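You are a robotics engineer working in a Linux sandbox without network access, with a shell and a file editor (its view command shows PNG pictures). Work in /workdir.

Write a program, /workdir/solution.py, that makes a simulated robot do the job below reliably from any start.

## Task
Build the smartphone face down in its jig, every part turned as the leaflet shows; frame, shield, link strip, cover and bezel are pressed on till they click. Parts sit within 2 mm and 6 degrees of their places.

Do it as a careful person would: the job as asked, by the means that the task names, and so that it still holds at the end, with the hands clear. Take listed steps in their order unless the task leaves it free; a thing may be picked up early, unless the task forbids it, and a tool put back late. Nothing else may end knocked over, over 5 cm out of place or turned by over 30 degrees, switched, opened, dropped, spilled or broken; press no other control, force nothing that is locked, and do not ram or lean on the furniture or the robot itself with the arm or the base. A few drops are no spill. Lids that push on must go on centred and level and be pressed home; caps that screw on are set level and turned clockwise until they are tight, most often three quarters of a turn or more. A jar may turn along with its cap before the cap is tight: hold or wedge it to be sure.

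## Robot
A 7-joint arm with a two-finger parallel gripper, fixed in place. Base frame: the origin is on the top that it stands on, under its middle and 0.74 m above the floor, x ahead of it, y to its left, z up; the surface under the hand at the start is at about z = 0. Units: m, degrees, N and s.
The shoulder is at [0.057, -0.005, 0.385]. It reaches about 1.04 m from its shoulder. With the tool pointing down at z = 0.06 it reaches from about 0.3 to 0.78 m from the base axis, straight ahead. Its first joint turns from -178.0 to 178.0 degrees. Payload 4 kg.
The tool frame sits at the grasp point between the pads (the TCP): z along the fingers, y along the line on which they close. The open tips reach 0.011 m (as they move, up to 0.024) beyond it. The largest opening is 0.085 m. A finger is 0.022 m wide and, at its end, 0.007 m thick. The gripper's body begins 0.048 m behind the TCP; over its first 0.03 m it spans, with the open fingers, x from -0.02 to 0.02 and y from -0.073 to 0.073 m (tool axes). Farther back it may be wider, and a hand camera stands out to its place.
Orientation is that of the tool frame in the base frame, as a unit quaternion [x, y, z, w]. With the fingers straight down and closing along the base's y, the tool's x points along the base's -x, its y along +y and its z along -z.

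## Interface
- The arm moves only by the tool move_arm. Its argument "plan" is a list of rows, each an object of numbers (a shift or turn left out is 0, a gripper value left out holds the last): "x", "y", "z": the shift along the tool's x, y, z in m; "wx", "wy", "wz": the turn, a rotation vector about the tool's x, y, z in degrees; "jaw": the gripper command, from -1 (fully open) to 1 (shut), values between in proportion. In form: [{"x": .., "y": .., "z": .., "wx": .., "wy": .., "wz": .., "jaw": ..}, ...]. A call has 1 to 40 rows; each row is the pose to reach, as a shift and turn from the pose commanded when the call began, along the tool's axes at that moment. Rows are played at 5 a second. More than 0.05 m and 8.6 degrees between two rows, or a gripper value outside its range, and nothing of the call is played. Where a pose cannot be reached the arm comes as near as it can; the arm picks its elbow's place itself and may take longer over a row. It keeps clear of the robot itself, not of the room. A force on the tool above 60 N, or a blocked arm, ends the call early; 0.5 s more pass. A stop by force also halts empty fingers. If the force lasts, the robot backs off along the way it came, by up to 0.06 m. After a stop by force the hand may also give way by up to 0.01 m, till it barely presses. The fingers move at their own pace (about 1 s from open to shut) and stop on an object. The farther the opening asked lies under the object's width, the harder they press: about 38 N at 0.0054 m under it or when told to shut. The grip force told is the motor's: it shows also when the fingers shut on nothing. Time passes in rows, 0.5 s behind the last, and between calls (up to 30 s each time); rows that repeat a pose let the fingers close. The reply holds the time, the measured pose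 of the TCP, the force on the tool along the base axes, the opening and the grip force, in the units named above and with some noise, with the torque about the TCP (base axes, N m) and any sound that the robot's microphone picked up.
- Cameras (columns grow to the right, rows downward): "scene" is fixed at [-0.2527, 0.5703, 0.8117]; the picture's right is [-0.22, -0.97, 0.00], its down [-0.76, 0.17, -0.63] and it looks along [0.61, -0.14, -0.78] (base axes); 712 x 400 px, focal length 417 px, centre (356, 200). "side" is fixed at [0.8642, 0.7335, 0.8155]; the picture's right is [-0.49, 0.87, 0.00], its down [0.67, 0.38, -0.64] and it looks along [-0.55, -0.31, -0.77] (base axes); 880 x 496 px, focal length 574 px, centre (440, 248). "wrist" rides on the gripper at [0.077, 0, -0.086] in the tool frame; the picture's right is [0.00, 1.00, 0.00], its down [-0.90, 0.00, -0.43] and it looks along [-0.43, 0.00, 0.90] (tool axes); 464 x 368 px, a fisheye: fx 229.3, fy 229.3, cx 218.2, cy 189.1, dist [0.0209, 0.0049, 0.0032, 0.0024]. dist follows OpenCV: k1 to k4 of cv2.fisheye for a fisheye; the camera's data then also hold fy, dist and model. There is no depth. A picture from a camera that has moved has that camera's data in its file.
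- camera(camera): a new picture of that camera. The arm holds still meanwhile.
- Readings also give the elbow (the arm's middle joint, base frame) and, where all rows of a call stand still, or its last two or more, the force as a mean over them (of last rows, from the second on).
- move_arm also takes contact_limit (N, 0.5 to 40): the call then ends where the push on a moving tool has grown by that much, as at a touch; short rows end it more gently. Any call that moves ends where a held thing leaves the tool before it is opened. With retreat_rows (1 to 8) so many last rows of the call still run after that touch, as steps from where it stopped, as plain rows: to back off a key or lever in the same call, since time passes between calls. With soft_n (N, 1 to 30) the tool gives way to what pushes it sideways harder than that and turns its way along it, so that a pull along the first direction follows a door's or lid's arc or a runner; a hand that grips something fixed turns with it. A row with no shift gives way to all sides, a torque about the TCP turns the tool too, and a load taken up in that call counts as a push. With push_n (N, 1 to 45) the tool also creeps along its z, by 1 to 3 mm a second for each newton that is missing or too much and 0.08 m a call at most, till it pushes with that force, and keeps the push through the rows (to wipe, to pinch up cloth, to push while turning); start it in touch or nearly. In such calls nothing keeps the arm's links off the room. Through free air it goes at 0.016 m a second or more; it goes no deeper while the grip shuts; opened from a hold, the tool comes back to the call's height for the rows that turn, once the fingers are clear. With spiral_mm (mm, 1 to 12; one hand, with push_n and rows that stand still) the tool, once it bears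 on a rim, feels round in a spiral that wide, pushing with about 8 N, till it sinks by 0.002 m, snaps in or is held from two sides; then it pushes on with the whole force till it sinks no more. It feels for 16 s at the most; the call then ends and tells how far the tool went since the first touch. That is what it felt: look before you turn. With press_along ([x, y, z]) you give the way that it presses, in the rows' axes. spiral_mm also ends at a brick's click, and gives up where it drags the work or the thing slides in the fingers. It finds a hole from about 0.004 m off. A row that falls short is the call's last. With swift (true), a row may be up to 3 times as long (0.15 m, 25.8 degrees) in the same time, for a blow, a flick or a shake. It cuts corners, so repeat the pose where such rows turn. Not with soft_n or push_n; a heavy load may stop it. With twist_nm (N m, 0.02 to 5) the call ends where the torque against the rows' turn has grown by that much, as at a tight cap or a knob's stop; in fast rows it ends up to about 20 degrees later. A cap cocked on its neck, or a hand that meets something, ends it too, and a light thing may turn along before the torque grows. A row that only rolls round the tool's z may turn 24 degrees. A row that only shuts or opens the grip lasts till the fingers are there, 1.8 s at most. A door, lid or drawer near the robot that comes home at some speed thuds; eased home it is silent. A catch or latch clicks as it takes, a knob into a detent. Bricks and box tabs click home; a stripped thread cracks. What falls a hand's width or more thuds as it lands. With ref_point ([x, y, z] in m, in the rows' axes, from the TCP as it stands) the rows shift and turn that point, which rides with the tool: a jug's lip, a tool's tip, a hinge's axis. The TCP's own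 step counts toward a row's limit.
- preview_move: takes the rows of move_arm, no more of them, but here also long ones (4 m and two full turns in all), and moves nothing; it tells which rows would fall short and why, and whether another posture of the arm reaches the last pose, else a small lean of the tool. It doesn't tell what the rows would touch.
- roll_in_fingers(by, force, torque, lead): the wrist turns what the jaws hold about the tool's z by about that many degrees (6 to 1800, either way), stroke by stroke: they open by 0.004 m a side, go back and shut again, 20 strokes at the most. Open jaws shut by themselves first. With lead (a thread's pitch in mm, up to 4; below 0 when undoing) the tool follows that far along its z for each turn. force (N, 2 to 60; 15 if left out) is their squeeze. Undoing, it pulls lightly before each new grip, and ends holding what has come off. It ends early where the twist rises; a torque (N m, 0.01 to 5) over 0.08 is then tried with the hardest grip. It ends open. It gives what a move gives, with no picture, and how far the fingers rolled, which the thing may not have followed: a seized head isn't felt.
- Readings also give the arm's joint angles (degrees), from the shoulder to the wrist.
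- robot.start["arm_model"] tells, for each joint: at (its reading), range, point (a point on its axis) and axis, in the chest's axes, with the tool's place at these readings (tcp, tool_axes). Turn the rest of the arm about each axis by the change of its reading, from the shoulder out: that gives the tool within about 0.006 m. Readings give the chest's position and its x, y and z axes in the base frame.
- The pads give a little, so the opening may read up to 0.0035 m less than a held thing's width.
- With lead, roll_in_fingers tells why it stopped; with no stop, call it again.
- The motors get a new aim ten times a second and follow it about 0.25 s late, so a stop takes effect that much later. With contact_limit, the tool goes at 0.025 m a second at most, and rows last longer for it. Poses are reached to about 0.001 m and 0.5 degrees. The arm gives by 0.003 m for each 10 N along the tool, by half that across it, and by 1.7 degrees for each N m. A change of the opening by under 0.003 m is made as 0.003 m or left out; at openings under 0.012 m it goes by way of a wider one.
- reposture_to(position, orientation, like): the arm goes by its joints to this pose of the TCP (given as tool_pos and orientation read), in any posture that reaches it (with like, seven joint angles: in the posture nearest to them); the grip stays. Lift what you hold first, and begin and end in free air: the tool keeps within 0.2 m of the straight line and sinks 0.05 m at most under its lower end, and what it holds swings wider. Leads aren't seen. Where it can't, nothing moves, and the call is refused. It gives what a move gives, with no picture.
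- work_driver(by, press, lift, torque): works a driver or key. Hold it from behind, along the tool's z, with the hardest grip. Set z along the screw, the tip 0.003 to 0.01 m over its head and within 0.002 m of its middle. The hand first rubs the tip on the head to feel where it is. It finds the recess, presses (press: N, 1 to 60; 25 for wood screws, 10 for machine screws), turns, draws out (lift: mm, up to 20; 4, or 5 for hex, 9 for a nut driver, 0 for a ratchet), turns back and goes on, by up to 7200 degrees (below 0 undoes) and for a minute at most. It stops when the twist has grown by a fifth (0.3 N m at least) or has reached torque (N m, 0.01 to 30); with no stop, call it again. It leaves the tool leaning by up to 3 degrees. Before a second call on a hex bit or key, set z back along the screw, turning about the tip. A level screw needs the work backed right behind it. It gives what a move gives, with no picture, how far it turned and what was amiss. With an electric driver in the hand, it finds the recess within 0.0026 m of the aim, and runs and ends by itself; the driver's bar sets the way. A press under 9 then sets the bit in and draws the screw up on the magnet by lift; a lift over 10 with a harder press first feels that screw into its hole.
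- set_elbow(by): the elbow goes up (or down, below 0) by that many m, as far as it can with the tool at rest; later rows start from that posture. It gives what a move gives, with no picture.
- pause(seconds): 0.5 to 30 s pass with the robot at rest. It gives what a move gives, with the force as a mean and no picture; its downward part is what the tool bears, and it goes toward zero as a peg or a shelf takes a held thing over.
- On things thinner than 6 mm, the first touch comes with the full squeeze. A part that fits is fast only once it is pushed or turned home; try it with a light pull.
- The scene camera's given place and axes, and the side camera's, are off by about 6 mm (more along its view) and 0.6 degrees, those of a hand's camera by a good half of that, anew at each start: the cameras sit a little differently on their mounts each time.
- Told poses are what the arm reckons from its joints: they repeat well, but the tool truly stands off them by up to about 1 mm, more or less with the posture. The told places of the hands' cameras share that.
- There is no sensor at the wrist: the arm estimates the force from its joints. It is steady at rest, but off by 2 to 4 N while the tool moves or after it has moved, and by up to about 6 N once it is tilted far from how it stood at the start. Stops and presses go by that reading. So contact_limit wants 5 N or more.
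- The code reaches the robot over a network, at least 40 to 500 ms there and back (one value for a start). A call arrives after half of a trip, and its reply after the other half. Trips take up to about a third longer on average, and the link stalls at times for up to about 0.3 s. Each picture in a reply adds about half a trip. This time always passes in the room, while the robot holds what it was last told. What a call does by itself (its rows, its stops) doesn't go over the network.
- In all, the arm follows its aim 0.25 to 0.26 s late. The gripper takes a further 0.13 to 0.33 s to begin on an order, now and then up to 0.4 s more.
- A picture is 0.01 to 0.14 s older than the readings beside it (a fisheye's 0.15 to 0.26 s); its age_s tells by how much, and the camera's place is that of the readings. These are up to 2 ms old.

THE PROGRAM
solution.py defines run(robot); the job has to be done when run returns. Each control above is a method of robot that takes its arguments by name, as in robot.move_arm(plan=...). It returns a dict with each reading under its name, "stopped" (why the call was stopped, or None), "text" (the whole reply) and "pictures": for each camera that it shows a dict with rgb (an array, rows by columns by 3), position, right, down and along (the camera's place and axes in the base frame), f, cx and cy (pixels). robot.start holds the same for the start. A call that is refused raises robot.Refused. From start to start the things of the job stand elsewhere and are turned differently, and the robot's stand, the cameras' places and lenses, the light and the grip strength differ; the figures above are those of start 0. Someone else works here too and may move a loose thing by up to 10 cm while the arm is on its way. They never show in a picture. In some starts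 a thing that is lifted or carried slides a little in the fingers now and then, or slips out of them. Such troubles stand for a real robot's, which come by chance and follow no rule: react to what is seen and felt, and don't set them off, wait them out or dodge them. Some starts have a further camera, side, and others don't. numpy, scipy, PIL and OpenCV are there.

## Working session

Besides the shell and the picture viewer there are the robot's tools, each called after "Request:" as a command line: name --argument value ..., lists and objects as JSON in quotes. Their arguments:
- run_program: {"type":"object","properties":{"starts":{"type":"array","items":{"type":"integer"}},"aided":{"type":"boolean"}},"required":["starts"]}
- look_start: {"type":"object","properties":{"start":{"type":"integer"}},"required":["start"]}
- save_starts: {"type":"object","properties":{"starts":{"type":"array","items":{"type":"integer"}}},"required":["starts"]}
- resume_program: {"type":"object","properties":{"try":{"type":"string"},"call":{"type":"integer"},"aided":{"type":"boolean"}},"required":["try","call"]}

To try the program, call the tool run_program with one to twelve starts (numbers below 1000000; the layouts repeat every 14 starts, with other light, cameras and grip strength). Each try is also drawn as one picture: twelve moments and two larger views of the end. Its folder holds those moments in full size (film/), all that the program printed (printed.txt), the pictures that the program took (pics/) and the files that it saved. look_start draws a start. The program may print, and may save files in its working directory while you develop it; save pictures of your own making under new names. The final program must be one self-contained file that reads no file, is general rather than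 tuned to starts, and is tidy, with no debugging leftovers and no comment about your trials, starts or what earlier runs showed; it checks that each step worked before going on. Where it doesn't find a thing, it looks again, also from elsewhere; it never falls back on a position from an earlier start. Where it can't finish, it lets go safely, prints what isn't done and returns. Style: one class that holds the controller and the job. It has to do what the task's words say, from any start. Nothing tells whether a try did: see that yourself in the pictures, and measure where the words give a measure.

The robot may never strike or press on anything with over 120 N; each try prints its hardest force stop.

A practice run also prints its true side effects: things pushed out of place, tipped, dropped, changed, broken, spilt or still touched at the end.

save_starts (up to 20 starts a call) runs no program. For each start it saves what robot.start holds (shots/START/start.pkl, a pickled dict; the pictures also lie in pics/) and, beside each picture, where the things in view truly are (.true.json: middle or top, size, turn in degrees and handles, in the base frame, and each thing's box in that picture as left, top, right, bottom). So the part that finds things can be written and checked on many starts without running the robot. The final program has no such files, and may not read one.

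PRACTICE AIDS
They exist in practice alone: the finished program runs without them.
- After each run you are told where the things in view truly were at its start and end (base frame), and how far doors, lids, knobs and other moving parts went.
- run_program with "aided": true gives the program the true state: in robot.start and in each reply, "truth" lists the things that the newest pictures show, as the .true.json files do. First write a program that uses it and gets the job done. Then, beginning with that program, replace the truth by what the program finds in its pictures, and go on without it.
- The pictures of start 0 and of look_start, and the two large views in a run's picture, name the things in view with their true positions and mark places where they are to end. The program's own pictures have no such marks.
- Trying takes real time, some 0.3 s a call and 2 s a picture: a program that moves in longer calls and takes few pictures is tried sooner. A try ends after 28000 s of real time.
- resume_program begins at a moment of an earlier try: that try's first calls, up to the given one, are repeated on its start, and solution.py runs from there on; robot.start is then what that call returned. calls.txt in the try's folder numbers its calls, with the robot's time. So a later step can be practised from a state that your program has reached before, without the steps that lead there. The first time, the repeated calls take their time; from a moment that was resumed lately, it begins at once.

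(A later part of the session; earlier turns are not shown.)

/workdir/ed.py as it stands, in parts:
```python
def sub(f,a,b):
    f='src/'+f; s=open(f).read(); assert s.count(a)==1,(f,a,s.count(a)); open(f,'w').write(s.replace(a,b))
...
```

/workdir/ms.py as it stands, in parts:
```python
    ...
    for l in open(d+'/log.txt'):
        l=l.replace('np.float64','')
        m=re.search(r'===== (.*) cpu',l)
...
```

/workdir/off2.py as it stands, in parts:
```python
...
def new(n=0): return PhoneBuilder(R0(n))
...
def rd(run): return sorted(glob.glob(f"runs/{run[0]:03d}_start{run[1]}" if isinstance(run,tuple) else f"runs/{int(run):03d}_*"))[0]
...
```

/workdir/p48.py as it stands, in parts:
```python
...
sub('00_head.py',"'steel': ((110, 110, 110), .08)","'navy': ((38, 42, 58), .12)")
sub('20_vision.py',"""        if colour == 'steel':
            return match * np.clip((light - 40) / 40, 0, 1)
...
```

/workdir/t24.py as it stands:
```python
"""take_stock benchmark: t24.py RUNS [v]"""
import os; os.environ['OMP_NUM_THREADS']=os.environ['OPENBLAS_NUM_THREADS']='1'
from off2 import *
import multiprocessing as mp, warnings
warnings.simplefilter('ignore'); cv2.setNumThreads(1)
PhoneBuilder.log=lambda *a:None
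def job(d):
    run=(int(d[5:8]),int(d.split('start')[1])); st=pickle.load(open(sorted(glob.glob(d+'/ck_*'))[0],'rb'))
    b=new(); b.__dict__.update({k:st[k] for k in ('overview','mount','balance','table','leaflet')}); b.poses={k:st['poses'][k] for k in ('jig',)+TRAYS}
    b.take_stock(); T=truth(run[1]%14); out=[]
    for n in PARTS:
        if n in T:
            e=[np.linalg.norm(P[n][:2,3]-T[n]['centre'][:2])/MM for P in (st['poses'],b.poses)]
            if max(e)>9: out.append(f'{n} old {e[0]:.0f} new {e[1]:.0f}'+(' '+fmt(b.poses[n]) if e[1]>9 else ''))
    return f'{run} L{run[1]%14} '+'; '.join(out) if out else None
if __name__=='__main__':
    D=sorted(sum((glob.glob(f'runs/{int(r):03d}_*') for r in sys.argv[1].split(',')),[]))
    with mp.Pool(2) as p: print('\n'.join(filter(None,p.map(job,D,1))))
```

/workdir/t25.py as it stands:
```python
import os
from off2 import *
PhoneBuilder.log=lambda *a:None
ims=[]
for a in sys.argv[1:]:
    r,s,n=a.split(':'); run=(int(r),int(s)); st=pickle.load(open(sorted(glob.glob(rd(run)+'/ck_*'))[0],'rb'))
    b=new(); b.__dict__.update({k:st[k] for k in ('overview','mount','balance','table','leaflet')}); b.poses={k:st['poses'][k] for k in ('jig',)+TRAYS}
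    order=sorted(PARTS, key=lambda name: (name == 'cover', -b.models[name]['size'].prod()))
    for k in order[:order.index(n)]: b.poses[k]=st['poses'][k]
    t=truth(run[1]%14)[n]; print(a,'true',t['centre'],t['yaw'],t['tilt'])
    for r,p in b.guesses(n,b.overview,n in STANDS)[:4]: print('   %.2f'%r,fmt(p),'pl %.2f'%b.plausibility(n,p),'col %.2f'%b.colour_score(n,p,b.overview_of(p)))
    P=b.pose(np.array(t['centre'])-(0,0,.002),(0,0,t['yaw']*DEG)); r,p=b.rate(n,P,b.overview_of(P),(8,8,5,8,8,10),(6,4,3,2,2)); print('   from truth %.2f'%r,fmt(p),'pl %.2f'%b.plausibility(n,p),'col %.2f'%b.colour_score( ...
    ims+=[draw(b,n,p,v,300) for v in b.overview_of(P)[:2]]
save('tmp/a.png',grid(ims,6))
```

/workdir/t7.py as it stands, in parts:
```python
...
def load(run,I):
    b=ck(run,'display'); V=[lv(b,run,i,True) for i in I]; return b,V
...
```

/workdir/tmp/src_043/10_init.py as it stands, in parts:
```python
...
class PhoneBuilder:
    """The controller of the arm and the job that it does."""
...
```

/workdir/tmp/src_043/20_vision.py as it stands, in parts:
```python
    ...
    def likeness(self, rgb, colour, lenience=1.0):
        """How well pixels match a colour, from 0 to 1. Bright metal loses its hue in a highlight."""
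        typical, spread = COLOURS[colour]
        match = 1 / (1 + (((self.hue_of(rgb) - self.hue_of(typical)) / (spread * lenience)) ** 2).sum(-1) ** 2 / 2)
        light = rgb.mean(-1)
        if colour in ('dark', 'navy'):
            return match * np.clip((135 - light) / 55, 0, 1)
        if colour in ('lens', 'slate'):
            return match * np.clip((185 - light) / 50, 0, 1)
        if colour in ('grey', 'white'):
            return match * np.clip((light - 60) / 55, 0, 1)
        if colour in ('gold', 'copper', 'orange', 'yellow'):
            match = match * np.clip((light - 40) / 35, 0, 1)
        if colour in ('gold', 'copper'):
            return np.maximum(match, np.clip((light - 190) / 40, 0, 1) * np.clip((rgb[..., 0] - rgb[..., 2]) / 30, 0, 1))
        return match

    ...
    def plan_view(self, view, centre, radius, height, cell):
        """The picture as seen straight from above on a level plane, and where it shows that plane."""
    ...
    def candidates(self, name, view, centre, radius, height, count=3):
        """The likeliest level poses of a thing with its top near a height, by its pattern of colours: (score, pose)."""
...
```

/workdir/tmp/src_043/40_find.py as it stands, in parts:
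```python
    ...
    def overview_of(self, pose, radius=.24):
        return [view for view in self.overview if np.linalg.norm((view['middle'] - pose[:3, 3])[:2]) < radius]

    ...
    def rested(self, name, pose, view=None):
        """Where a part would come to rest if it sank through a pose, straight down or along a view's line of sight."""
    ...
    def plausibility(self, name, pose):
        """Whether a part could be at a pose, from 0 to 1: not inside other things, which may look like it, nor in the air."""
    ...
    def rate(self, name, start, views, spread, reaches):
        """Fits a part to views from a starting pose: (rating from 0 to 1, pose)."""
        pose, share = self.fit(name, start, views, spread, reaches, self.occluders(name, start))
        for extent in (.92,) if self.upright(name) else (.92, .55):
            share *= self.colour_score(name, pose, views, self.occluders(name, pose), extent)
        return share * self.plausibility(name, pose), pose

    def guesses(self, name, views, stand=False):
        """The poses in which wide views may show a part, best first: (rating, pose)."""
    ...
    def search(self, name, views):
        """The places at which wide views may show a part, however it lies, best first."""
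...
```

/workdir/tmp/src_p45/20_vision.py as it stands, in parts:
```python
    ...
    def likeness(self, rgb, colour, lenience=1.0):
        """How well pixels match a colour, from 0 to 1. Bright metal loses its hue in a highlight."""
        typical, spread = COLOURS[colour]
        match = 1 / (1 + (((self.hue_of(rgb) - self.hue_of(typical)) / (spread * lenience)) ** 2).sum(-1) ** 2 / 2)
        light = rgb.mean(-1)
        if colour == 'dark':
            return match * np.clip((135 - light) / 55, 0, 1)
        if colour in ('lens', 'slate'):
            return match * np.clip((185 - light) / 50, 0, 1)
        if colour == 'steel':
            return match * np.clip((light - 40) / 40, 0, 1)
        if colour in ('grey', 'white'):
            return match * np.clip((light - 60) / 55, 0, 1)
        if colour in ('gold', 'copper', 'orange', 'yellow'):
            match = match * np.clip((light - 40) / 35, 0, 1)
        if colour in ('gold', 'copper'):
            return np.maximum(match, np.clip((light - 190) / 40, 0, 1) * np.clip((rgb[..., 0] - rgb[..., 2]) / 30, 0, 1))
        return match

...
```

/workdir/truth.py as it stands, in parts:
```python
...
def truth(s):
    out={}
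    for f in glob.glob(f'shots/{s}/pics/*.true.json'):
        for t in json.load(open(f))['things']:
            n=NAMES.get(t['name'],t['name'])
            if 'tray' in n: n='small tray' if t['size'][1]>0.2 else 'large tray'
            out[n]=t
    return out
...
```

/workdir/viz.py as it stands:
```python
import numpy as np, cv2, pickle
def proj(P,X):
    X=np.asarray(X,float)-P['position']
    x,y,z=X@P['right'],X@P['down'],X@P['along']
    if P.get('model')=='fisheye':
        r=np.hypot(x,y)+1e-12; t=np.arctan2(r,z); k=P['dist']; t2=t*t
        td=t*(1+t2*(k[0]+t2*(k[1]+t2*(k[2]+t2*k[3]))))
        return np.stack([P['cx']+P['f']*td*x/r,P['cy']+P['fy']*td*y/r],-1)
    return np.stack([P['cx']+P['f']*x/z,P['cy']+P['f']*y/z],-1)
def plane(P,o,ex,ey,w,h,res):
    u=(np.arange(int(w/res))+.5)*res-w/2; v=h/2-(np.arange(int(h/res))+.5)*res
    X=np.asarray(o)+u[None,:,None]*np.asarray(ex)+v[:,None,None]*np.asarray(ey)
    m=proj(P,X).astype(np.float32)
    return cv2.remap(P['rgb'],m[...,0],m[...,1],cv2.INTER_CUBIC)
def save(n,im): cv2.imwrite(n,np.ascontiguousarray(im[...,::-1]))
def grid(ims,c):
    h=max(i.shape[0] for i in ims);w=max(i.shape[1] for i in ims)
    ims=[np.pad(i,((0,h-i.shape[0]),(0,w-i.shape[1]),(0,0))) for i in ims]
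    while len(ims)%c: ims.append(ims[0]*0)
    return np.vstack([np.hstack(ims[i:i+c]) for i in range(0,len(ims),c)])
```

```bash
cd /workdir && grep -v refused runs/043_start140/log.txt | awk -F'[][ ]' '$2>=890 || ($2>=480 && $2<=520) || ($2>=735 && $2<=810)' | cut -c1-165 | grep -v hollow | head -90
```

```text
[484 t624.8] RATING battery 0.94 [395.35, 505.96, -0.29] [-86.8, 0.0, 0.0] 
[484 t624.8] carry battery 2.0 hardness 0 shove None
[484 t624.8] PLAN battery [395.18, 505.96, 0.26] [-86.8, 0.0, 0.0] hold [0.0, 0.0, 21.6] [90.0, 0.0, 0.0] cost 1.9597 width 0.0521 bite 0.0016
[489 t630.4] last look [0.06, -0.43, -0.0] [-0.1, 0.0, -0.0] 0.970546954355804
[492 t635.5] at grip [0.05, -0.07, 0.46] [0.4, 0.1, -0.0]
[495 t639.2] closed [-0.52, 1.2, -4.34] [0.4, 0.1, 0.1] 0.0476 0.1 [ 1.17 -1.66  1.72]
[496 t640.4] TROUBLE the fingers missed the battery
[504 t657.0] RATING battery 0.96 [395.31, 506.62, -0.36] [-87.0, 0.0, 0.0] 
[504 t657.0] carry battery 2.0 hardness 0 shove None
[504 t657.0] PLAN battery [395.43, 506.62, 0.26] [-87.0, -0.0, 0.0] hold [0.0, 0.0, 21.3] [-90.0, 0.0, 0.0] cost 1.9596 width 0.0521 bite 0.0019
[509 t662.4] last look [0.12, 0.34, -0.0] [0.0, 0.0, 0.0] 0.9777269441050773
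[511 t666.1] at grip [0.15, -0.27, 0.06] [0.2, -0.1, 0.2]
[512 t667.1] closed [0.25, -0.27, -0.04] [0.2, -0.1, 0.2] 0.0523 12.7 [ 1.2  -0.9   2.08]
[517 t676.1]    grip [-0.15, -1.06, 0.04] [0.2, -0.1, -1.8] 0.76 1
[520 t678.9]    grip [0.3, 0.72, 0.02] [-0.1, 0.2, 1.2] 0.67 1
[742 t939.7] RATING main board 0.68 [342.44, 361.1, 31.06] [-179.5, -1.9, -1.0] 
[742 t939.7] carry main board 3.3 hardness 0 shove None
[742 t939.7] PLAN main board [342.47, 361.6, 32.46] [-179.4, -1.9, -1.0] hold [0.0, 0.0, 20.46] [90.0, 0.0, 0.0] cost 3.3208 width 0.0523 bite 0.0012
[746 t944.9] last look [-0.37, -0.79, -0.0] [-0.3, 0.0, -0.0] 0.695325059448417
[748 t948.2] at grip [-0.15, -0.12, 0.01] [-0.0, -0.2, 0.0]
[751 t951.9] closed [0.88, -0.68, -1.75] [-0.2, -0.1, 0.4] 0.0484 2.0 [-0.11 -0.73  3.55]
[752 t953.1] TROUBLE the fingers missed the main board
[760 t970.7] RATING main board 0.54 [336.23, 360.64, 30.72] [-178.0, -0.0, -0.0] 
[760 t970.7] carry main board 4.0 hardness 0 shove None
[760 t970.7] PLAN main board [336.32, 360.38, 31.62] [-177.8, 0.0, -0.0] hold [0.0, 2.62, 20.54] [-90.0, 0.0, 0.0] cost 3.9904 width 0.0523 bite 0.0011
[764 t976.7] last look [0.32, 0.36, 0.0] [-0.9, -0.0, -0.0] 0.761356601693637
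[767 t981.2] at grip [-0.23, 0.77, 0.4] [0.2, 0.0, -0.0]
[768 t982.4] closed [-0.33, 0.77, 0.3] [0.2, 0.0, -0.0] 0.0523 12.4 [ 0.77 -0.16  1.9 ]
[773 t986.4]    grip [-0.06, 0.28, -0.03] [-0.1, 0.0, -1.9] 0.56 1
[776 t989.0]    grip [-0.05, -0.03, -0.05] [0.0, 0.0, 0.8] 0.63 1
[777 t990.4] above rim 5.6 drop 3.0 [-0.08, 0.24, 7.02] [0.1, 0.2, 0.1]
[782 t998.2] down [0.72, -0.53, 3.62] [0.1, 0.2, -0.1] [ 1.18 -0.84  3.53]
[792 t1008.0] RATING main board 0.58 [340.09, 327.65, 28.01] [-180.0, 4.3, -7.9] 
[792 t1008.0] MISFIT main board [0.23, -0.34, 2.7] [0.0, 4.2, -7.3] rise 6.26
[792 t1008.0] MEND main board 0
[793 t1011.0] SLIDE main board [ 0.7 -1.1 -0. ] 0 [339.67, 326.51, 57.63] [90.4, 0.0, 0.0]
[796 t1018.1]   ! move_arm stopped in row 20: the force on the tool changed by as much as was asked; the commanded pose now lies on the row's line, as far along as t
[797 t1019.5] slid [-1.28, 0.41, -1.2] [0.2, 0.0, -0.0] [-1.1  0.5  6.3]
[807 t1031.2] RATING main board 0.54 [340.63, 326.28, 26.31] [-178.6, -1.1, -4.3] 
[807 t1031.2] MISFIT main board [-0.08, 0.68, 0.39] [1.1, -0.7, -4.5] rise 1.73
[807 t1031.2] ===== cover cpu 76
[904 t1157.3] RATING bezel 0.24 [346.04, 420.0, 36.3] [4.6, 16.2, 15.6] [-0.0, 2.1, 7.05] [0.0, 0.0, 90.0]
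[911 t1170.9] RATING bezel 0.18 [305.16, 303.39, 29.38] [82.3, -0.0, -0.0] [-0.0, 2.1, 7.05] [0.0, 0.0, 90.0]
[924 t1192.1] RATING bezel 0.32 [317.75, 270.8, 1.7] [0.3, 0.0, -0.0] [-0.0, 2.1, 7.05] [0.0, 0.0, 90.0]
[947 t1231.4] RATING bezel 0.34 [392.87, 415.04, 1.31] [91.4, 0.0, 0.0] [-0.0, 2.1, 7.05] [0.0, 0.0, 90.0]
[947 t1231.4] carry bezel 2.4 hardness 0 shove None
[947 t1231.4] PLAN bezel [392.52, 415.07, 0.26] [91.2, 0.0, 0.0] hold [-0.0, -6.22, 33.54] [90.0, 10.0, 0.0] cost 2.3644 width 0.0301 bite 0.0033
[952 t1244.5] last look [5.34, 0.89, 0.0] [-0.4, -0.0, -0.0] 0.6595629109064463
[952 t1244.5] TROUBLE the bezel is no longer where it was
[965 t1270.3] RATING bezel 0.28 [377.22, 391.87, 32.98] [90.1, -0.0, 0.0] [-0.0, -0.0, 4.2] [180.0, 0.0, 180.0]
[980 t1299.7] RATING bezel 0.13 [373.28, 344.26, 12.21] [90.5, -0.0, -0.0] [-0.0, 2.1, 7.05] [0.0, 0.0, 90.0]
[986 t1310.9] RATING bezel 0.13 [345.04, 426.79, 16.31] [91.3, 5.7, -4.4] [-2.1, -0.0, 15.05] [0.0, 90.0, 0.0]
[992 t1322.7] RATING bezel 0.13 [373.74, 343.48, 13.15] [89.7, -0.0, 0.0] [-0.0, 2.1, 7.05] [0.0, 0.0, 90.0]
[1023 t1365.7] RATING bezel 0.27 [305.75, 302.48, 31.85] [83.1, -0.0, -0.0] [-0.0, 2.1, 7.05] [0.0, 0.0, 90.0]
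[1031 t1377.7] RATING bezel 0.75 [179.82, 389.9, 11.03] [0.3, 0.0, 0.0] 
[1031 t1377.7] carry bezel 0.0 hardness 0 shove None
[1031 t1377.7] PLAN bezel [179.83, 389.96, 11.26] [-179.7, -0.0, -0.0] hold [0.0, 0.0, 23.4] [90.0, 0.0, 0.0] cost 0.0480 width 0.0301 bite 0.0020
[1036 t1382.6] last look [-0.31, -0.09, -0.0] [-0.4, 0.0, 0.0] 0.5948333580385231
[1038 t1386.1] at grip [0.25, -0.24, -0.23] [-0.2, -0.2, -0.0]
[1039 t1387.3] closed [0.25, -0.24, -0.23] [-0.2, -0.2, -0.0] 0.0304 12.9 [0.18 0.52 1.28]
[1044 t1392.6]    grip [-0.0, 0.05, -0.1] [0.1, 0.0, -0.6] 0.58 1
[1047 t1395.2]    grip [-0.05, 0.23, -0.13] [0.0, 0.0, -2.3] 0.51 1
[1048 t1396.6] above rim 1.6 drop 0.0 [0.09, 0.07, 3.35] [0.2, 0.1, -0.2]
[1050 t1399.7] down [-0.15, -0.29, 2.06] [0.1, -0.1, 0.1] [ 0.97 -1.21  4.87]
[1061 t1409.4] RATING bezel 0.55 [329.78, 302.98, 36.11] [-178.5, -0.0, -0.0] 
[1061 t1409.4] MISFIT bezel [-0.13, -0.05, 1.26] [0.9, -1.2, -3.0] rise 1.93
[1065 t1420.7]   ! move_arm stopped in row 32: the force on the tool changed by as much as was asked; the commanded pose now lies on the row's line, as far along as 
[1065 t1420.7] pressed bezel [0.78, -0.22, 0.99] [0.0, 0.2, -0.0] [ 0.  -0.6  5.1]
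[1074 t1429.0] RATING bezel 0.66 [329.88, 304.68, 35.23] [179.6, -1.5, -5.5] 
[1074 t1429.0] MISFIT bezel [-0.03, -0.26, 0.3] [-0.4, -1.5, -4.9] rise 1.31
[1074 t1429.0] TROUBLE None
```

```bash
cd /workdir && python3 t25.py 43:140:bezel 43:149:shield 43:147:battery; python3 t24.py 43 | cut -c1-200;  grep -v refused runs/043_start148/log.txt | awk -F'[][ ]' '$2>=430 && $2<=680' | cut -c1-150 | grep -v hollow | head -70
```

```text
43:140:bezel true [0.18, 0.389, 0.013] 180.0 0
   0.31 [180.11, 389.13, 11.25] [-178.4, 0.0, 0.0] pl 1.00 col 0.37
   0.17 [616.89, 399.49, 4.15] [11.0, 1.4, 3.0] pl 0.74 col 0.41
   0.12 [175.29, 483.08, 10.7] [-7.0, 1.8, 4.5] pl 1.00 col 0.36
   0.11 [652.49, 428.48, 16.03] [107.5, 3.0, 4.1] pl 1.00 col 0.44
   from truth 0.19 [180.27, 388.9, 13.46] [-179.9, 10.1, -3.4] pl 1.00 col 0.38
43:149:shield true [0.286, 0.046, 0.01] 119.0 29
   0.36 [776.21, -328.45, 14.38] [120.1, 3.1, -8.6] pl 0.54 col 0.73
   0.10 [286.91, 45.93, 5.87] [27.0, 0.7, -13.6] pl 0.27 col 0.63
   0.08 [174.5, 132.44, 10.66] [135.7, -0.0, -0.0] pl 1.00 col 0.03
   0.03 [194.65, 212.76, 9.85] [141.3, -2.2, 1.1] pl 0.50 col 0.35
   from truth 0.26 [287.49, 46.32, 6.61] [117.6, 18.6, -1.6] pl 0.54 col 0.64
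43:147:battery true [-0.017, 0.316, 0.01] 154.0 12
   0.14 [640.2, 395.89, 13.03] [-146.8, 2.9, 7.3] pl 1.00 col 0.31
   0.12 [0.79, 305.19, 4.24] [154.6, 9.6, -2.2] pl 0.64 col 0.51
   0.09 [-4.26, 169.81, 1.74] [81.9, -19.7, 7.2] pl 0.45 col 0.00
   0.09 [241.3, 271.3, 10.87] [179.7, -0.0, 0.0] pl 1.00 col 0.04
   from truth 0.51 [-21.08, 317.85, 2.53] [156.2, 15.6, -3.1] pl 0.80 col 0.71
(43, 141) L1 battery old 31 new 31 [127.1, 473.76, 1.0] [-114.8, -5.6, 5.2]
(43, 143) L3 cover old 9 new 9 [783.28, -339.33, 11.13] [138.0, -18.3, -6.2]
(43, 147) L7 battery old 662 new 662 [640.2, 395.89, 13.03] [-146.8, 2.9, 7.3]
(43, 149) L9 shield old 617 new 617 [776.21, -328.45, 14.38] [120.1, 3.1, -8.6]
[432 t577.4] RATING battery 0.83 [511.88, -136.63, 5.55] [43.4, -14.1, 0.1] 
[432 t577.4] carry battery 1.9 hardness 0 shove None
[432 t577.4] PLAN battery [511.43, -136.95, 7.31] [43.4, -14.1, 0.1] hold [0.0, 0.0, 21.6] [-90.0, 0.0, 0.0] cost 1.9336 width 0.0521 bite 0.0016
[437 t584.8] last look [0.1, 0.66, -0.0] [0.0, -0.0, 0.0] 0.941980735758923
[439 t588.7] at grip [0.14, 0.14, -0.29] [0.1, 0.1, -0.1]
[442 t593.5] closed [-0.73, -0.23, -1.62] [-0.0, 0.0, -0.3] 0.0485 0.6 [-0.6   0.24  1.78]
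[443 t594.7] TROUBLE the fingers missed the battery
[451 t609.9] RATING battery 0.78 [513.55, -135.17, 6.04] [43.5, -14.7, -0.4] 
[451 t609.9] carry battery 1.9 hardness 0 shove None
[451 t609.9] PLAN battery [513.94, -135.61, 7.4] [43.2, -14.7, -0.3] hold [0.0, 0.0, 21.57] [90.0, 0.0, 0.0] cost 1.9051 width 0.0521 bite 0.0016
[456 t617.0] last look [-0.07, -0.29, -0.0] [-0.1, -0.0, -0.0] 0.9057299286610494
[459 t622.2] at grip [-0.04, 0.0, 0.57] [0.0, -0.0, 0.1]
[462 t626.1] closed [0.54, -0.23, -0.82] [0.1, 0.2, 0.2] 0.0479 0.8 [1.19 0.41 1.34]
[463 t627.4] TROUBLE the fingers missed the battery
[471 t638.1] RATING battery 0.8 [516.1, -129.43, 7.47] [38.3, -17.5, -0.1] 
[471 t638.1] carry battery 2.8 hardness 0 shove None
[471 t638.1] PLAN battery [516.41, -129.84, 8.62] [38.1, -17.5, -0.1] hold [-0.0, -2.24, 23.66] [90.0, 10.0, 0.0] cost 2.8026 width 0.0521 bite 0.0012
[476 t649.4] last look [-0.37, -0.06, -0.0] [0.3, 0.0, -0.0] 0.8564245949892
[479 t654.8] at grip [-0.44, -0.33, -0.37] [0.1, 0.0, -0.2]
[480 t656.8] closed [-0.3, -0.34, -0.34] [-0.4, -0.1, -0.1] 0.0515 9.4 [-0.29  0.03  1.91]
[485 t666.0]    grip [-0.04, 0.96, -0.02] [-0.6, 0.3, -1.9] 0.65 1
[488 t669.1]    grip [0.02, -0.22, -0.02] [0.0, 0.1, -0.2] 0.74 1
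[489 t670.6] above rim 2.5 drop 0.7 [-0.1, 0.12, 4.38] [0.1, 0.0, 0.2]
[493 t677.2] down [-0.22, -0.69, 2.27] [0.1, -0.2, 0.1] [0.41 0.05 4.66]
[496 t682.9] down [-0.22, -0.6, 1.96] [0.0, -0.2, -0.0] [0.33 0.92 5.92]
[499 t688.4] down [0.02, -0.72, 1.47] [0.0, -0.1, 0.0] [0.21 0.32 2.38]
[509 t700.1] RATING battery 0.69 [499.99, 19.78, 25.97] [134.7, 0.1, -1.9] 
[509 t700.1] MISFIT battery [0.06, -0.3, 1.31] [-0.1, -0.3, -3.7] rise 3.2
[509 t700.1] MEND battery 0
[510 t702.8] SLIDE battery [-0.5 -0.8 -0. ] 0 [499.93, 19.36, 55.21] [-105.6, 0.0, 0.0]
[513 t709.6]   ! move_arm stopped in row 18: the force on the tool changed by as much as was asked; the commanded pose now lies on the row's line, as 
[514 t711.0] slid [0.98, 0.36, -1.4] [0.2, 0.1, -0.1] [1.4 1.7 4.3]
[524 t723.6] RATING battery 0.71 [500.08, 19.64, 26.04] [134.7, -0.4, -1.5] 
[524 t723.6] MISFIT battery [0.01, -0.23, 1.28] [-0.3, -1.1, -3.6] rise 3.51
[524 t723.6] MEND battery 1
[525 t726.4] SLIDE battery [-1.1 -1.2 -0. ] 0 [500.0, 19.09, 55.16] [-105.5, 0.0, 0.0]
[528 t733.1]   ! move_arm stopped in row 18: the force on the tool changed by as much as was asked; the commanded pose now lies on the row's line, as 
[529 t734.5] slid [1.34, 0.58, -1.4] [0.3, 0.1, -0.1] [-0.2  2.3  5.1]
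[539 t747.0] RATING battery 0.73 [500.07, 19.76, 26.12] [134.6, -0.8, -1.4] 
[539 t747.0] MISFIT battery [-0.01, -0.18, 1.12] [-0.1, -0.9, -3.1] rise 3.0
[539 t747.0] ===== main board cpu 56
[557 t772.2] RATING main board 0.81 [294.37, 146.68, 11.85] [134.9, -0.0, -0.0] 
[563 t772.2] carry main board 0.9 hardness 0 shove None
[563 t772.2] PLAN main board [294.57, 146.53, 11.08] [134.8, 0.0, -0.0] hold [0.0, 0.0, 23.0] [180.0, 0.0, 0.0] cost 0.8709 width 0.0262 bite 0.0020
[568 t778.8] last look [-0.17, 0.16, 0.0] [0.2, -0.0, -0.0] 0.8425285779273723
[570 t782.5] at grip [0.19, 0.09, 0.07] [0.2, 0.1, 0.2]
[571 t783.9] closed [0.26, 0.17, 0.07] [0.2, 0.1, 0.2] 0.0264 14.2 [-0.09  0.04  0.87]
[576 t790.3]    grip [0.17, 1.07, 0.08] [-0.1, 0.1, -0.0] 0.7 1
[579 t793.3]    grip [-0.04, 0.02, 0.05] [0.2, 0.2, 0.0] 0.67 1
[580 t794.8] above rim 0.0 drop 1.1 [0.61, -0.01, 1.92] [-0.1, -0.2, 0.1]
[585 t802.4] down [-0.5, 0.07, 1.34] [-0.1, -0.1, 0.1] [-0.73  1.2   2.36]
[595 t813.3] RATING main board 0.78 [492.38, 10.1, 30.18] [134.8, 0.0, -0.0] 
[595 t813.3] MISFIT main board [-0.74, 0.0, -0.48] [0.0, 1.3, 2.5] rise 0.67
[595 t813.3] ===== shield cpu 59
[603 t821.6] RATING main board 0.76 [492.26, 10.31, 30.64] [134.7, -0.0, -0.0] 
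[603 t821.6] BOARD [-0.4  0.1  0.5] [ 3.1  0.9 -0. ]
[611 t831.4] RATING shield 0.68 [344.1, 112.38, 7.52] [-142.3, 0.3, 22.3] 
[623 t831.4] carry shield 3.0 hardness 0 shove None
[623 t831.4] PLAN shield [343.88, 112.61, 8.67] [-142.4, 0.3, 22.3] hold [-0.0, -8.26, 25.13] [90.0, 20.0, 0.0] cost 2.9911 width 0.0185 bite 0.0020
[628 t844.2] last look [0.26, -0.39, -0.0] [-0.4, -0.0, -0.0] 0.9720304193371286
[631 t849.8] at grip [-0.46, 0.1, 0.55] [0.1, -0.1, -0.4]
[632 t851.0] closed [-0.43, -0.11, 0.15] [0.1, -0.0, -0.3] 0.0188 14.5 [0.17 1.09 1.57]
[637 t863.1]    grip [0.78, -1.76, -0.06] [-0.2, 0.0, -0.2] 0.84 1
[640 t866.1]    grip [-0.42, -0.09, -0.05] [-0.1, 0.0, 0.0] 0.74 1
[641 t867.7] above rim 0.9 drop 0.3 [0.44, 0.3, 2.62] [-0.1, 0.1, -0.3]
[645 t873.7] down [-0.36, -0.09, 1.36] [0.3, 0.2, 0.1] [0.2  0.32 4.48]
[655 t888.0] RATING main board 0.61 [491.42, 9.81, 30.36] [130.8, 0.0, 0.0] 
[655 t888.0] BOARD [-0.2  1.   0.6] [ 3.  1. -4.]
[661 t894.4] RATING shield 1.02 [501.49, -2.05, 36.09] [129.5, 0.0, 0.0] 
[661 t894.4] MISFIT shield [0.11, 0.16, 0.53] [-1.3, 0.5, 0.2] rise 0.65
```

View /workdir/tmp/a.png

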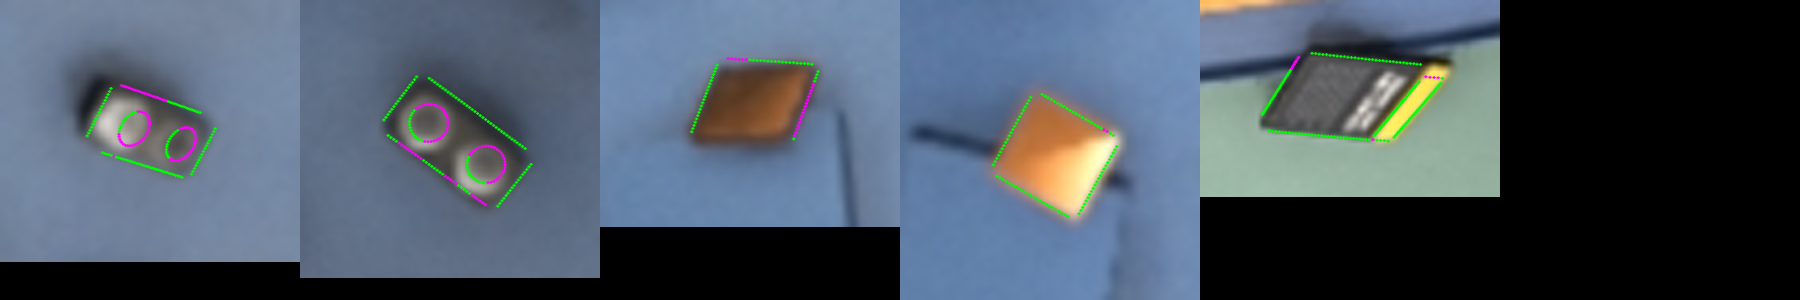

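```bash
cd /workdir && grep -v refused runs/043_start140/log.txt | awk -F'[][ ]' '$2>=840 && $2<=912' | cut -c1-165 | grep -v hollow | tail -12; ls runs/043_start140/v08[6-9]*.pkl; cat t23.py
```

```text
[849 t1083.5] above rim 8.1 drop 0.0 [0.75, -0.03, 9.93] [-0.3, 0.1, 0.1]
[854 t1092.6] down [-0.33, -0.91, 1.13] [0.2, 0.1, 0.1] [ 1.3  -0.05  2.64]
[864 t1102.0] RATING cover 0.76 [340.34, 355.68, 26.0] [-179.6, 0.0, 0.0] 
[864 t1102.0] MISFIT cover [0.05, -0.18, 0.26] [0.2, 0.4, -0.0] rise 0.49
[868 t1114.0]   ! move_arm stopped in row 33: the force on the tool changed by as much as was asked; the commanded pose now lies on the row's line, as far along as t
[868 t1114.0] pressed cover [-0.39, 0.03, 0.21] [-0.2, -0.1, 0.1] [ 1.1 -0.3  3.8]
[877 t1123.0] RATING cover 0.76 [340.04, 355.57, 25.15] [-180.0, -0.0, 0.0] 
[877 t1123.0] MISFIT cover [0.42, -0.44, -0.94] [-0.2, 0.3, -0.0] rise -0.79
[877 t1123.0] ===== bezel cpu 80
[885 t1131.5] RATING bezel 0.33 [179.8, 389.6, 11.06] [180.0, 0.6, 5.6] 
[904 t1157.3] RATING bezel 0.24 [346.04, 420.0, 36.3] [4.6, 16.2, 15.6] [-0.0, 2.1, 7.05] [0.0, 0.0, 90.0]
[911 t1170.9] RATING bezel 0.18 [305.16, 303.39, 29.38] [82.3, -0.0, -0.0] [-0.0, 2.1, 7.05] [0.0, 0.0, 90.0]
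runs/043_start140/v0861.pkl
runs/043_start140/v0864.pkl
runs/043_start140/v0874.pkl
runs/043_start140/v0877.pkl
runs/043_start140/v0882.pkl
runs/043_start140/v0885.pkl
runs/043_start140/v0888.pkl
runs/043_start140/v0892.pkl
runs/043_start140/v0895.pkl
runs/043_start140/v0898.pkl
from off2 import *
run=tuple(map(int,sys.argv[1].split(':'))); n=sys.argv[2]; I=list(map(int,sys.argv[3:])); ims=[]
for c in I:
    a=max(i for i in ids(run) if i<c)
    b=new(); b.balance=pickle.load(open(sorted(glob.glob(rd(run)+'/ck_*'))[-1],'rb'))['balance']
    vs=[lv(b,run,a),lv(b,run,c,True)]
    r,p,m=b.recognise(n,b.poses[n],[dict(v,middle=b.top_of(n,b.poses[n])) for v in vs]); print(round(r,2),fmt(p))
    ims+=[draw(b,n,p,v,480,bodies=b.occluders(n,p)) for v in vs]
save('tmp/a.png',grid(ims,4))
```

```bash
cd /workdir && python3 t23.py 43:140 bezel 885 1031
```

```text
0.33 [179.8, 389.6, 11.06] [180.0, 0.6, 5.6]
0.06 [390.38, 383.98, 23.03] [141.7, -30.5, 24.8]
```

View /workdir/tmp/a.png

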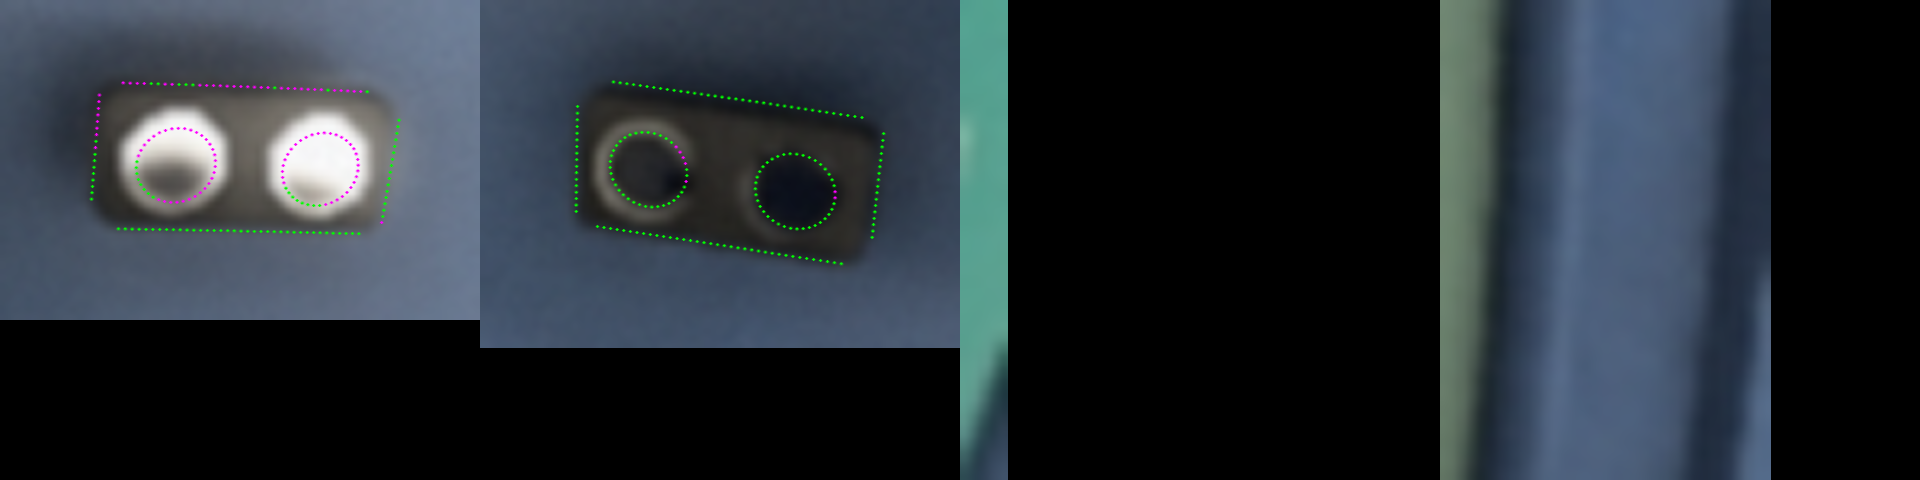

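```bash
cd /workdir && cat > t29.py <<'EOF'
"""far-view search benchmark: t29.py RUNS name"""
import os; os.environ['OMP_NUM_THREADS']=os.environ['OPENBLAS_NUM_THREADS']='1'
from off2 import *
import multiprocessing as mp, warnings
warnings.simplefilter('ignore'); cv2.setNumThreads(1)
PhoneBuilder.log=lambda *a:None
N=sys.argv[2]
def job(d):
    run=(int(d[5:8]),int(d.split('start')[1])); st=pickle.load(open(sorted(glob.glob(d+'/ck_*'))[0],'rb'))
    b=new(); b.__dict__.update({k:st[k] for k in ('overview','mount','balance','table','leaflet','poses')})
    t=truth(run[1]%14)[N]['centre'][:2]; G=b.guesses(N,b.overview)
    ok=[np.linalg.norm(p[:2,3]-t)<.008 for _,p in G]
    return max([r for (r,_),o in zip(G,ok) if o]+[0]),max([r for (r,_),o in zip(G,ok) if not o]+[0])
if __name__=='__main__':
    D=sorted(sum((glob.glob(f'runs/{int(r):03d}_*') for r in sys.argv[1].split(',')),[]))
    with mp.Pool(2) as p: R=np.array(p.map(job,D,1))
    print('true   ',R[:,0].round(2).tolist()); print('phantom',R[:,1].round(2).tolist()); print('means',R.mean(0).round(2),'wins',(R[:,0]>R[:,1]).sum(),'of',len(R))
EOF
python3 t29.py 43,42 bezel
cat > p51.py <<'EOF'
from ed import *
sub('20_vision.py',"""        if colour in ('dark', 'navy'):
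            return match * np.clip((135 - light) / 55, 0, 1)
""","""        if colour == 'dark':
            return match * np.clip((135 - light) / 55, 0, 1)
        if colour == 'navy':
            return np.maximum(match * np.clip((135 - light) / 55, 0, 1), self.likeness(rgb, 'grey') * np.clip((light - 85) / 30, 0, 1))
""")
sub('20_vision.py',"Bright metal loses its hue in a highlight.","Bright metal and glass lose their hue in a highlight.")
EOF
python3 p51.py; python3 t29.py 43,42 bezel;  python3 bench.py 43,42,37 bezel | cut -c1-200
```

```text
true    [0.0, 0.42, 0.0, 0.17, 0.36, 0.0, 0.19, 0.0, 0.17, 0.02, 0.16, 0.0, 0.0, 0.39, 0.0, 0.19, 0.0, 0.08, 0.25, 0.0, 0.41, 0.41, 0.0, 0.19]
phantom [0.15, 0.25, 0.23, 0.15, 0.2, 0.16, 0.19, 0.16, 0.25, 0.19, 0.12, 0.16, 0.19, 0.12, 0.17, 0.1, 0.14, 0.15, 0.15, 0.11, 0.1, 0.17, 0.11, 0.2]
means [0.14 0.16] wins 9 of 24
true    [0.48, 0.43, 0.4, 0.0, 0.5, 0.43, 0.0, 0.0, 0.22, 0.0, 0.16, 0.0, 0.31, 0.46, 0.17, 0.0, 0.46, 0.39, 0.34, 0.53, 0.45, 0.47, 0.39, 0.34]
phantom [0.22, 0.21, 0.18, 0.21, 0.2, 0.22, 0.28, 0.2, 0.19, 0.23, 0.19, 0.23, 0.25, 0.21, 0.21, 0.18, 0.22, 0.23, 0.25, 0.24, 0.22, 0.16, 0.24, 0.22]
means [0.29 0.22] wins 16 of 24
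bezel           n=119 old 0.56 new 0.63
    (37, 123) [124, 127] old 0.38 T [538.33, -13.96, 13.57] [135.0, 0.0, 0.0] new 0.15  [533.53, -9.1, 13.52] [135.0, 0.0, 0.0]
    (37, 123) [145, 148] old 0.47 T [538.31, -14.02, 13.18] [135.0, 0.0, 0.0] new 0.13 F [538.32, -14.01, 13.2] [134.9, -0.0, 0.0]
    (37, 123) [166, 169] old 0.33 T [537.44, -14.08, 15.11] [135.0, 0.0, 0.0] new 0.13  [553.05, -14.96, 12.64] [134.2, 0.0, -0.0]
    (42, 135) [1622, 1626] old 0.28  [-0.34, 1.08, 2.61] [0.3, -0.4, 21.0] new 0.54  [-0.27, -0.89, 2.23] [0.3, -0.4, -8.5]
    (43, 140) [901, 904] old 0.24 T [346.04, 420.0, 36.3] [4.6, 16.2, 15.6] new 0.22  [332.27, 430.47, 12.62] [0.2, 0.0, 0.0]
    (43, 140) [921, 924] old 0.32 T [317.75, 270.8, 1.7] [0.3, 0.0, 0.0] new 0.31 E [317.79, 270.8, 1.71] [0.3, 0.0, -0.0]
    (43, 140) [944, 947] old 0.34 T [392.87, 415.04, 1.31] [91.4, 0.0, 0.0] new 0.22 E [390.3, 419.64, 10.79] [-178.4, -0.0, 0.0]
    (43, 140) [962, 965] old 0.28 T [377.22, 391.87, 32.98] [90.1, 0.0, 0.0] new 0.18 E [376.91, 399.52, 15.62] [90.9, 0.0, 0.0]
    (43, 140) [1019, 1023] old 0.27 T [24.12, 0.64, -2.26] [-97.0, 0.0, 0.3] new 0.15  [-1.58, -2.32, -1.22] [-180.0, 0.3, -0.0]
```

```bash
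cd /workdir && cat > t30.py <<'EOF'
"""far-view search benchmark: t30.py RUNS names"""
import os; os.environ['OMP_NUM_THREADS']=os.environ['OPENBLAS_NUM_THREADS']='1'
from off2 import *
import multiprocessing as mp, warnings
warnings.simplefilter('ignore'); cv2.setNumThreads(1)
PhoneBuilder.log=lambda *a:None
def job(a):
    d,N=a
    run=(int(d[5:8]),int(d.split('start')[1])); st=pickle.load(open(sorted(glob.glob(d+'/ck_*'))[0],'rb'))
    b=new(); b.__dict__.update({k:st[k] for k in ('overview','mount','balance','table','leaflet','poses')})
    t=truth(run[1]%14)[N]['centre'][:2]; G=b.search(N,b.overview)
    return next((str(i+1) for i,p in enumerate(G) if np.linalg.norm(p[:2,3]-t)<(.015 if N!='battery' else .03)),'-')
if __name__=='__main__':
    D=sorted(sum((glob.glob(f'runs/{int(r):03d}_*') for r in sys.argv[1].split(',')),[]))
    for N in sys.argv[2:]:
        with mp.Pool(2) as p: print(f'{N:15s}',' '.join(p.map(job,[(d,N) for d in D],1)),flush=True)
EOF
time python3 t30.py 43 bezel loudspeaker motor 'charging board' 'silver camera' 'gold camera' earpiece shield 'link strip' battery 'main board'
```

```text
bezel           1 1 - - 2 2 1 1 1 1 2 2
loudspeaker     1 - 1 3 1 2 1 1 2 1 - 3
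motor           1 - 2 2 1 1 1 1 3 1 1 2
charging board  1 1 1 1 1 1 1 1 1 1 1 1
silver camera   1 1 2 1 1 1 1 1 1 1 2 1
gold camera     - - - - 1 2 1 1 2 - 3 1
earpiece        1 1 1 3 1 - 1 1 1 1 1 1
shield          1 1 1 1 1 1 1 1 1 1 2 2
link strip      1 1 1 1 1 1 1 1 1 1 1 3
battery         1 1 1 - 1 1 1 1 1 2 1 1
main board      1 1 1 1 1 1 1 1 1 1 1 1
real	3m26.419s
user	6m7.175s
sys	0m14.846s
```

```bash
cd /workdir && cat > t31.py <<'EOF'
from off2 import *
PhoneBuilder.log=lambda *a:None
ims=[]
for a in sys.argv[1:]:
    r,s,n=a.split(':'); run=(int(r),int(s)); st=pickle.load(open(sorted(glob.glob(rd(run)+'/ck_*'))[0],'rb'))
    b=new(); b.__dict__.update({k:st[k] for k in ('overview','mount','balance','table','leaflet','poses')})
    t=truth(run[1]%14)[n]; print(a,'true',t['centre'])
    P=b.poses[n]
    def owner(p): 
        k=min(b.poses,key=lambda k:np.linalg.norm((b.poses[k]-p)[:2,3])/b.models[k]['size'].max()); return k
    found=[(sc,b.rested(n,p,v)) for v in b.overview for sc,p in b.candidates(n,v,v['middle'],.16,b.table+.015,4)]
    print('   cands',[(round(sc,2),round(b.plausibility(n,p),1),'TRUE' if np.linalg.norm((p-P)[:2,3])<.012 else owner(p)) for sc,p in sorted(found,key=lambda g:-g[0]*b.plausibility(n,g[1]))[:8]])
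    print('   at truth',[round(b.candidates(n,v,P[:3,3],.004,b.table+.015,1)[0][0],2) for v in b.overview_of(P)], 'rated',round(b.rate(n,P,b.overview_of(P),(8,8,3,8,8,10),(6,4,3,2,2))[0],2))
    print('   guesses',[(round(r,2),'TRUE' if np.linalg.norm((p-P)[:2,3])<.012 else owner(p)) for r,p in b.guesses(n,b.overview)])
    for v in b.overview_of(P)[:2]:
        ims.append(np.clip(b.plan_view(dict(v,hand=None),P[:3,3],.025,P[2,3]+.005,.00025)[0],0,255).astype(np.uint8))
save('tmp/a.png',grid(ims,6))
EOF
python3 t31.py "43:138:gold camera" "43:139:gold camera" "43:140:gold camera" "43:141:gold camera" "43:147:gold camera" 43:140:bezel 43:141:bezel 43:139:loudspeaker 43:139:motor 43:143:earpiece 2>&1 | sed 's/np.float64//g' | cut -c1-260
```

```text
43:138:gold camera true [0.301, 0.384, 0.014]
   cands [(0.49, (1.0), 'earpiece'), (0.46, (1.0), 'earpiece'), (0.43, (1.0), 'jig'), (0.38, (1.0), 'battery'), (0.38, (1.0), 'large tray'), (0.37, (1.0), 'large tray'), (0.37, (1.0), 'small tray'), (0.37, (1.0), 'large tray')]
   at truth [0.28, 0.31] rated 0.39
   guesses [((0.25), 'earpiece'), ((0.16), 'battery'), ((0.12), 'silver camera'), ((0.11), 'large tray'), ((0.06), 'large tray'), ((0.03), 'jig')]
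43:139:gold camera true [0.241, 0.392, 0.014]
   cands [(0.49, (1.0), 'earpiece'), (0.46, (1.0), 'jig'), (0.4, (1.0), 'jig'), (0.39, (1.0), 'earpiece'), (0.38, (1.0), 'jig'), (0.37, (1.0), 'large tray'), (0.37, (1.0), 'large tray'), (0.36, (1.0), 'large tray')]
   at truth [0.26, 0.23] rated 0.25
   guesses [((0.26), 'jig'), ((0.2), 'jig'), ((0.19), 'earpiece'), ((0.12), 'large tray'), ((0.12), 'jig'), ((0.09), 'large tray')]
43:140:gold camera true [0.158, 0.437, 0.014]
   cands [(0.35, (1.0), 'large tray'), (0.34, (1.0), 'battery'), (0.34, (1.0), 'large tray'), (0.33, (1.0), 'frame'), (0.33, (1.0), 'large tray'), (0.32, (1.0), 'battery'), (0.31, (1.0), 'small tray'), (0.3, (1.0), 'display')]
   at truth [0.16, 0.17] rated 0.15
   guesses [((0.12), 'battery'), ((0.11), 'battery'), ((0.1), 'frame'), ((0.08), 'large tray'), ((0.07), 'large tray'), ((0.05), 'large tray')]
43:141:gold camera true [0.258, 0.387, 0.014]
   cands [(0.38, (1.0), 'large tray'), (0.37, (1.0), 'large tray'), (0.37, (1.0), 'large tray'), (0.36, (1.0), 'cover'), (0.35, (1.0), 'cover'), (0.34, (1.0), 'small tray'), (0.33, (1.0), 'display'), (0.33, (1.0), 'battery')]
   at truth [0.26, 0.16] rated 0.2
   guesses [((0.14), 'frame'), ((0.12), 'cover'), ((0.12), 'display'), ((0.07), 'large tray'), ((0.07), 'large tray'), ((0.05), 'small tray')]
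43:147:gold camera true [0.208, 0.387, 0.014]
   cands [(0.38, (1.0), 'jig'), (0.37, (1.0), 'large tray'), (0.37, (1.0), 'large tray'), (0.36, (1.0), 'frame'), (0.35, (1.0), 'large tray'), (0.31, (1.0), 'jig'), (0.3, (1.0), 'TRUE'), (0.29, (1.0), 'jig')]
   at truth [0.23, 0.3] rated 0.33
   guesses [((0.22), 'jig'), ((0.2), 'frame'), ((0.13), 'large tray'), ((0.11), 'large tray'), ((0.05), 'large tray'), ((0.02), 'jig')]
43:140:bezel true [0.18, 0.389, 0.013]
   cands [(0.49, (1.0), 'large tray'), (0.46, (1.0), 'large tray'), (0.46, (1.0), 'battery'), (0.46, (1.0), 'battery'), (0.45, (1.0), 'battery'), (0.44, (1.0), 'TRUE'), (0.44, (1.0), 'battery'), (0.42, (1.0), 'display')]
   at truth [0.43, 0.45] rated 0.29
   guesses [((0.21), 'battery'), ((0.19), 'battery'), ((0.17), 'TRUE'), ((0.14), 'large tray'), ((0.11), 'battery'), ((0.1), 'large tray')]
43:141:bezel true [0.28, 0.339, 0.013]
   cands [(0.52, (1.0), 'battery'), (0.49, (1.0), 'frame'), (0.48, (1.0), 'battery'), (0.48, (1.0), 'frame'), (0.47, (1.0), 'small tray'), (0.46, (1.0), 'battery'), (0.46, (1.0), 'frame'), (0.46, (1.0), 'cover')]
   at truth [0.44, 0.39] rated 0.25
   guesses [((0.18), 'large tray'), ((0.16), 'large tray'), ((0.15), 'frame'), ((0.14), 'large tray'), ((0.12), 'battery'), ((0.07), 'small tray')]
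43:139:loudspeaker true [0.193, 0.33, 0.014]
   cands [(0.42, (1.0), 'jig'), (0.42, (1.0), 'small tray'), (0.41, (1.0), 'jig'), (0.4, (1.0), 'jig'), (0.39, (1.0), 'jig'), (0.39, (1.0), 'bezel'), (0.39, (1.0), 'frame'), (0.39, (1.0), 'battery')]
   at truth [0.36, 0.19] rated 0.2
   guesses [((0.19), 'jig'), ((0.19), 'bezel'), ((0.15), 'jig'), ((0.13), 'jig'), ((0.13), 'jig'), ((0.08), 'small tray')]
43:139:motor true [0.143, 0.392, 0.014]
   cands [(0.56, (1.0), 'TRUE'), (0.37, (1.0), 'TRUE'), (0.25, (1.0), 'small tray'), (0.24, (1.0), 'small tray'), (0.23, (1.0), 'small tray'), (0.22, (1.0), 'large tray'), (0.22, (1.0), 'large tray'), (0.22, (1.0), 'small tray')]
   at truth [0.37, 0.56] rated 0.34
   guesses [((0.33), 'TRUE'), ((0.15), 'small tray'), ((0.1), 'small tray'), ((0.07), 'small tray'), ((0.06), 'large tray'), ((0.04), 'large tray')]
43:143:earpiece true [0.456, 0.021, 0.014]
   cands [(0.54, (0.9), 'large tray'), (0.51, (1.0), 'large tray'), (0.51, (1.0), 'large tray'), (0.51, (1.0), 'large tray'), (0.47, (1.0), 'jig'), (0.45, (1.0), 'jig'), (0.43, (1.0), 'silver camera'), (0.39, (1.0), 'TRUE')]
   at truth [0.24, 0.4] rated 0.27
   guesses [((0.32), 'large tray'), ((0.3), 'jig'), ((0.27), 'large tray'), ((0.23), 'large tray'), ((0.21), 'jig'), ((0.06), 'large tray')]
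```

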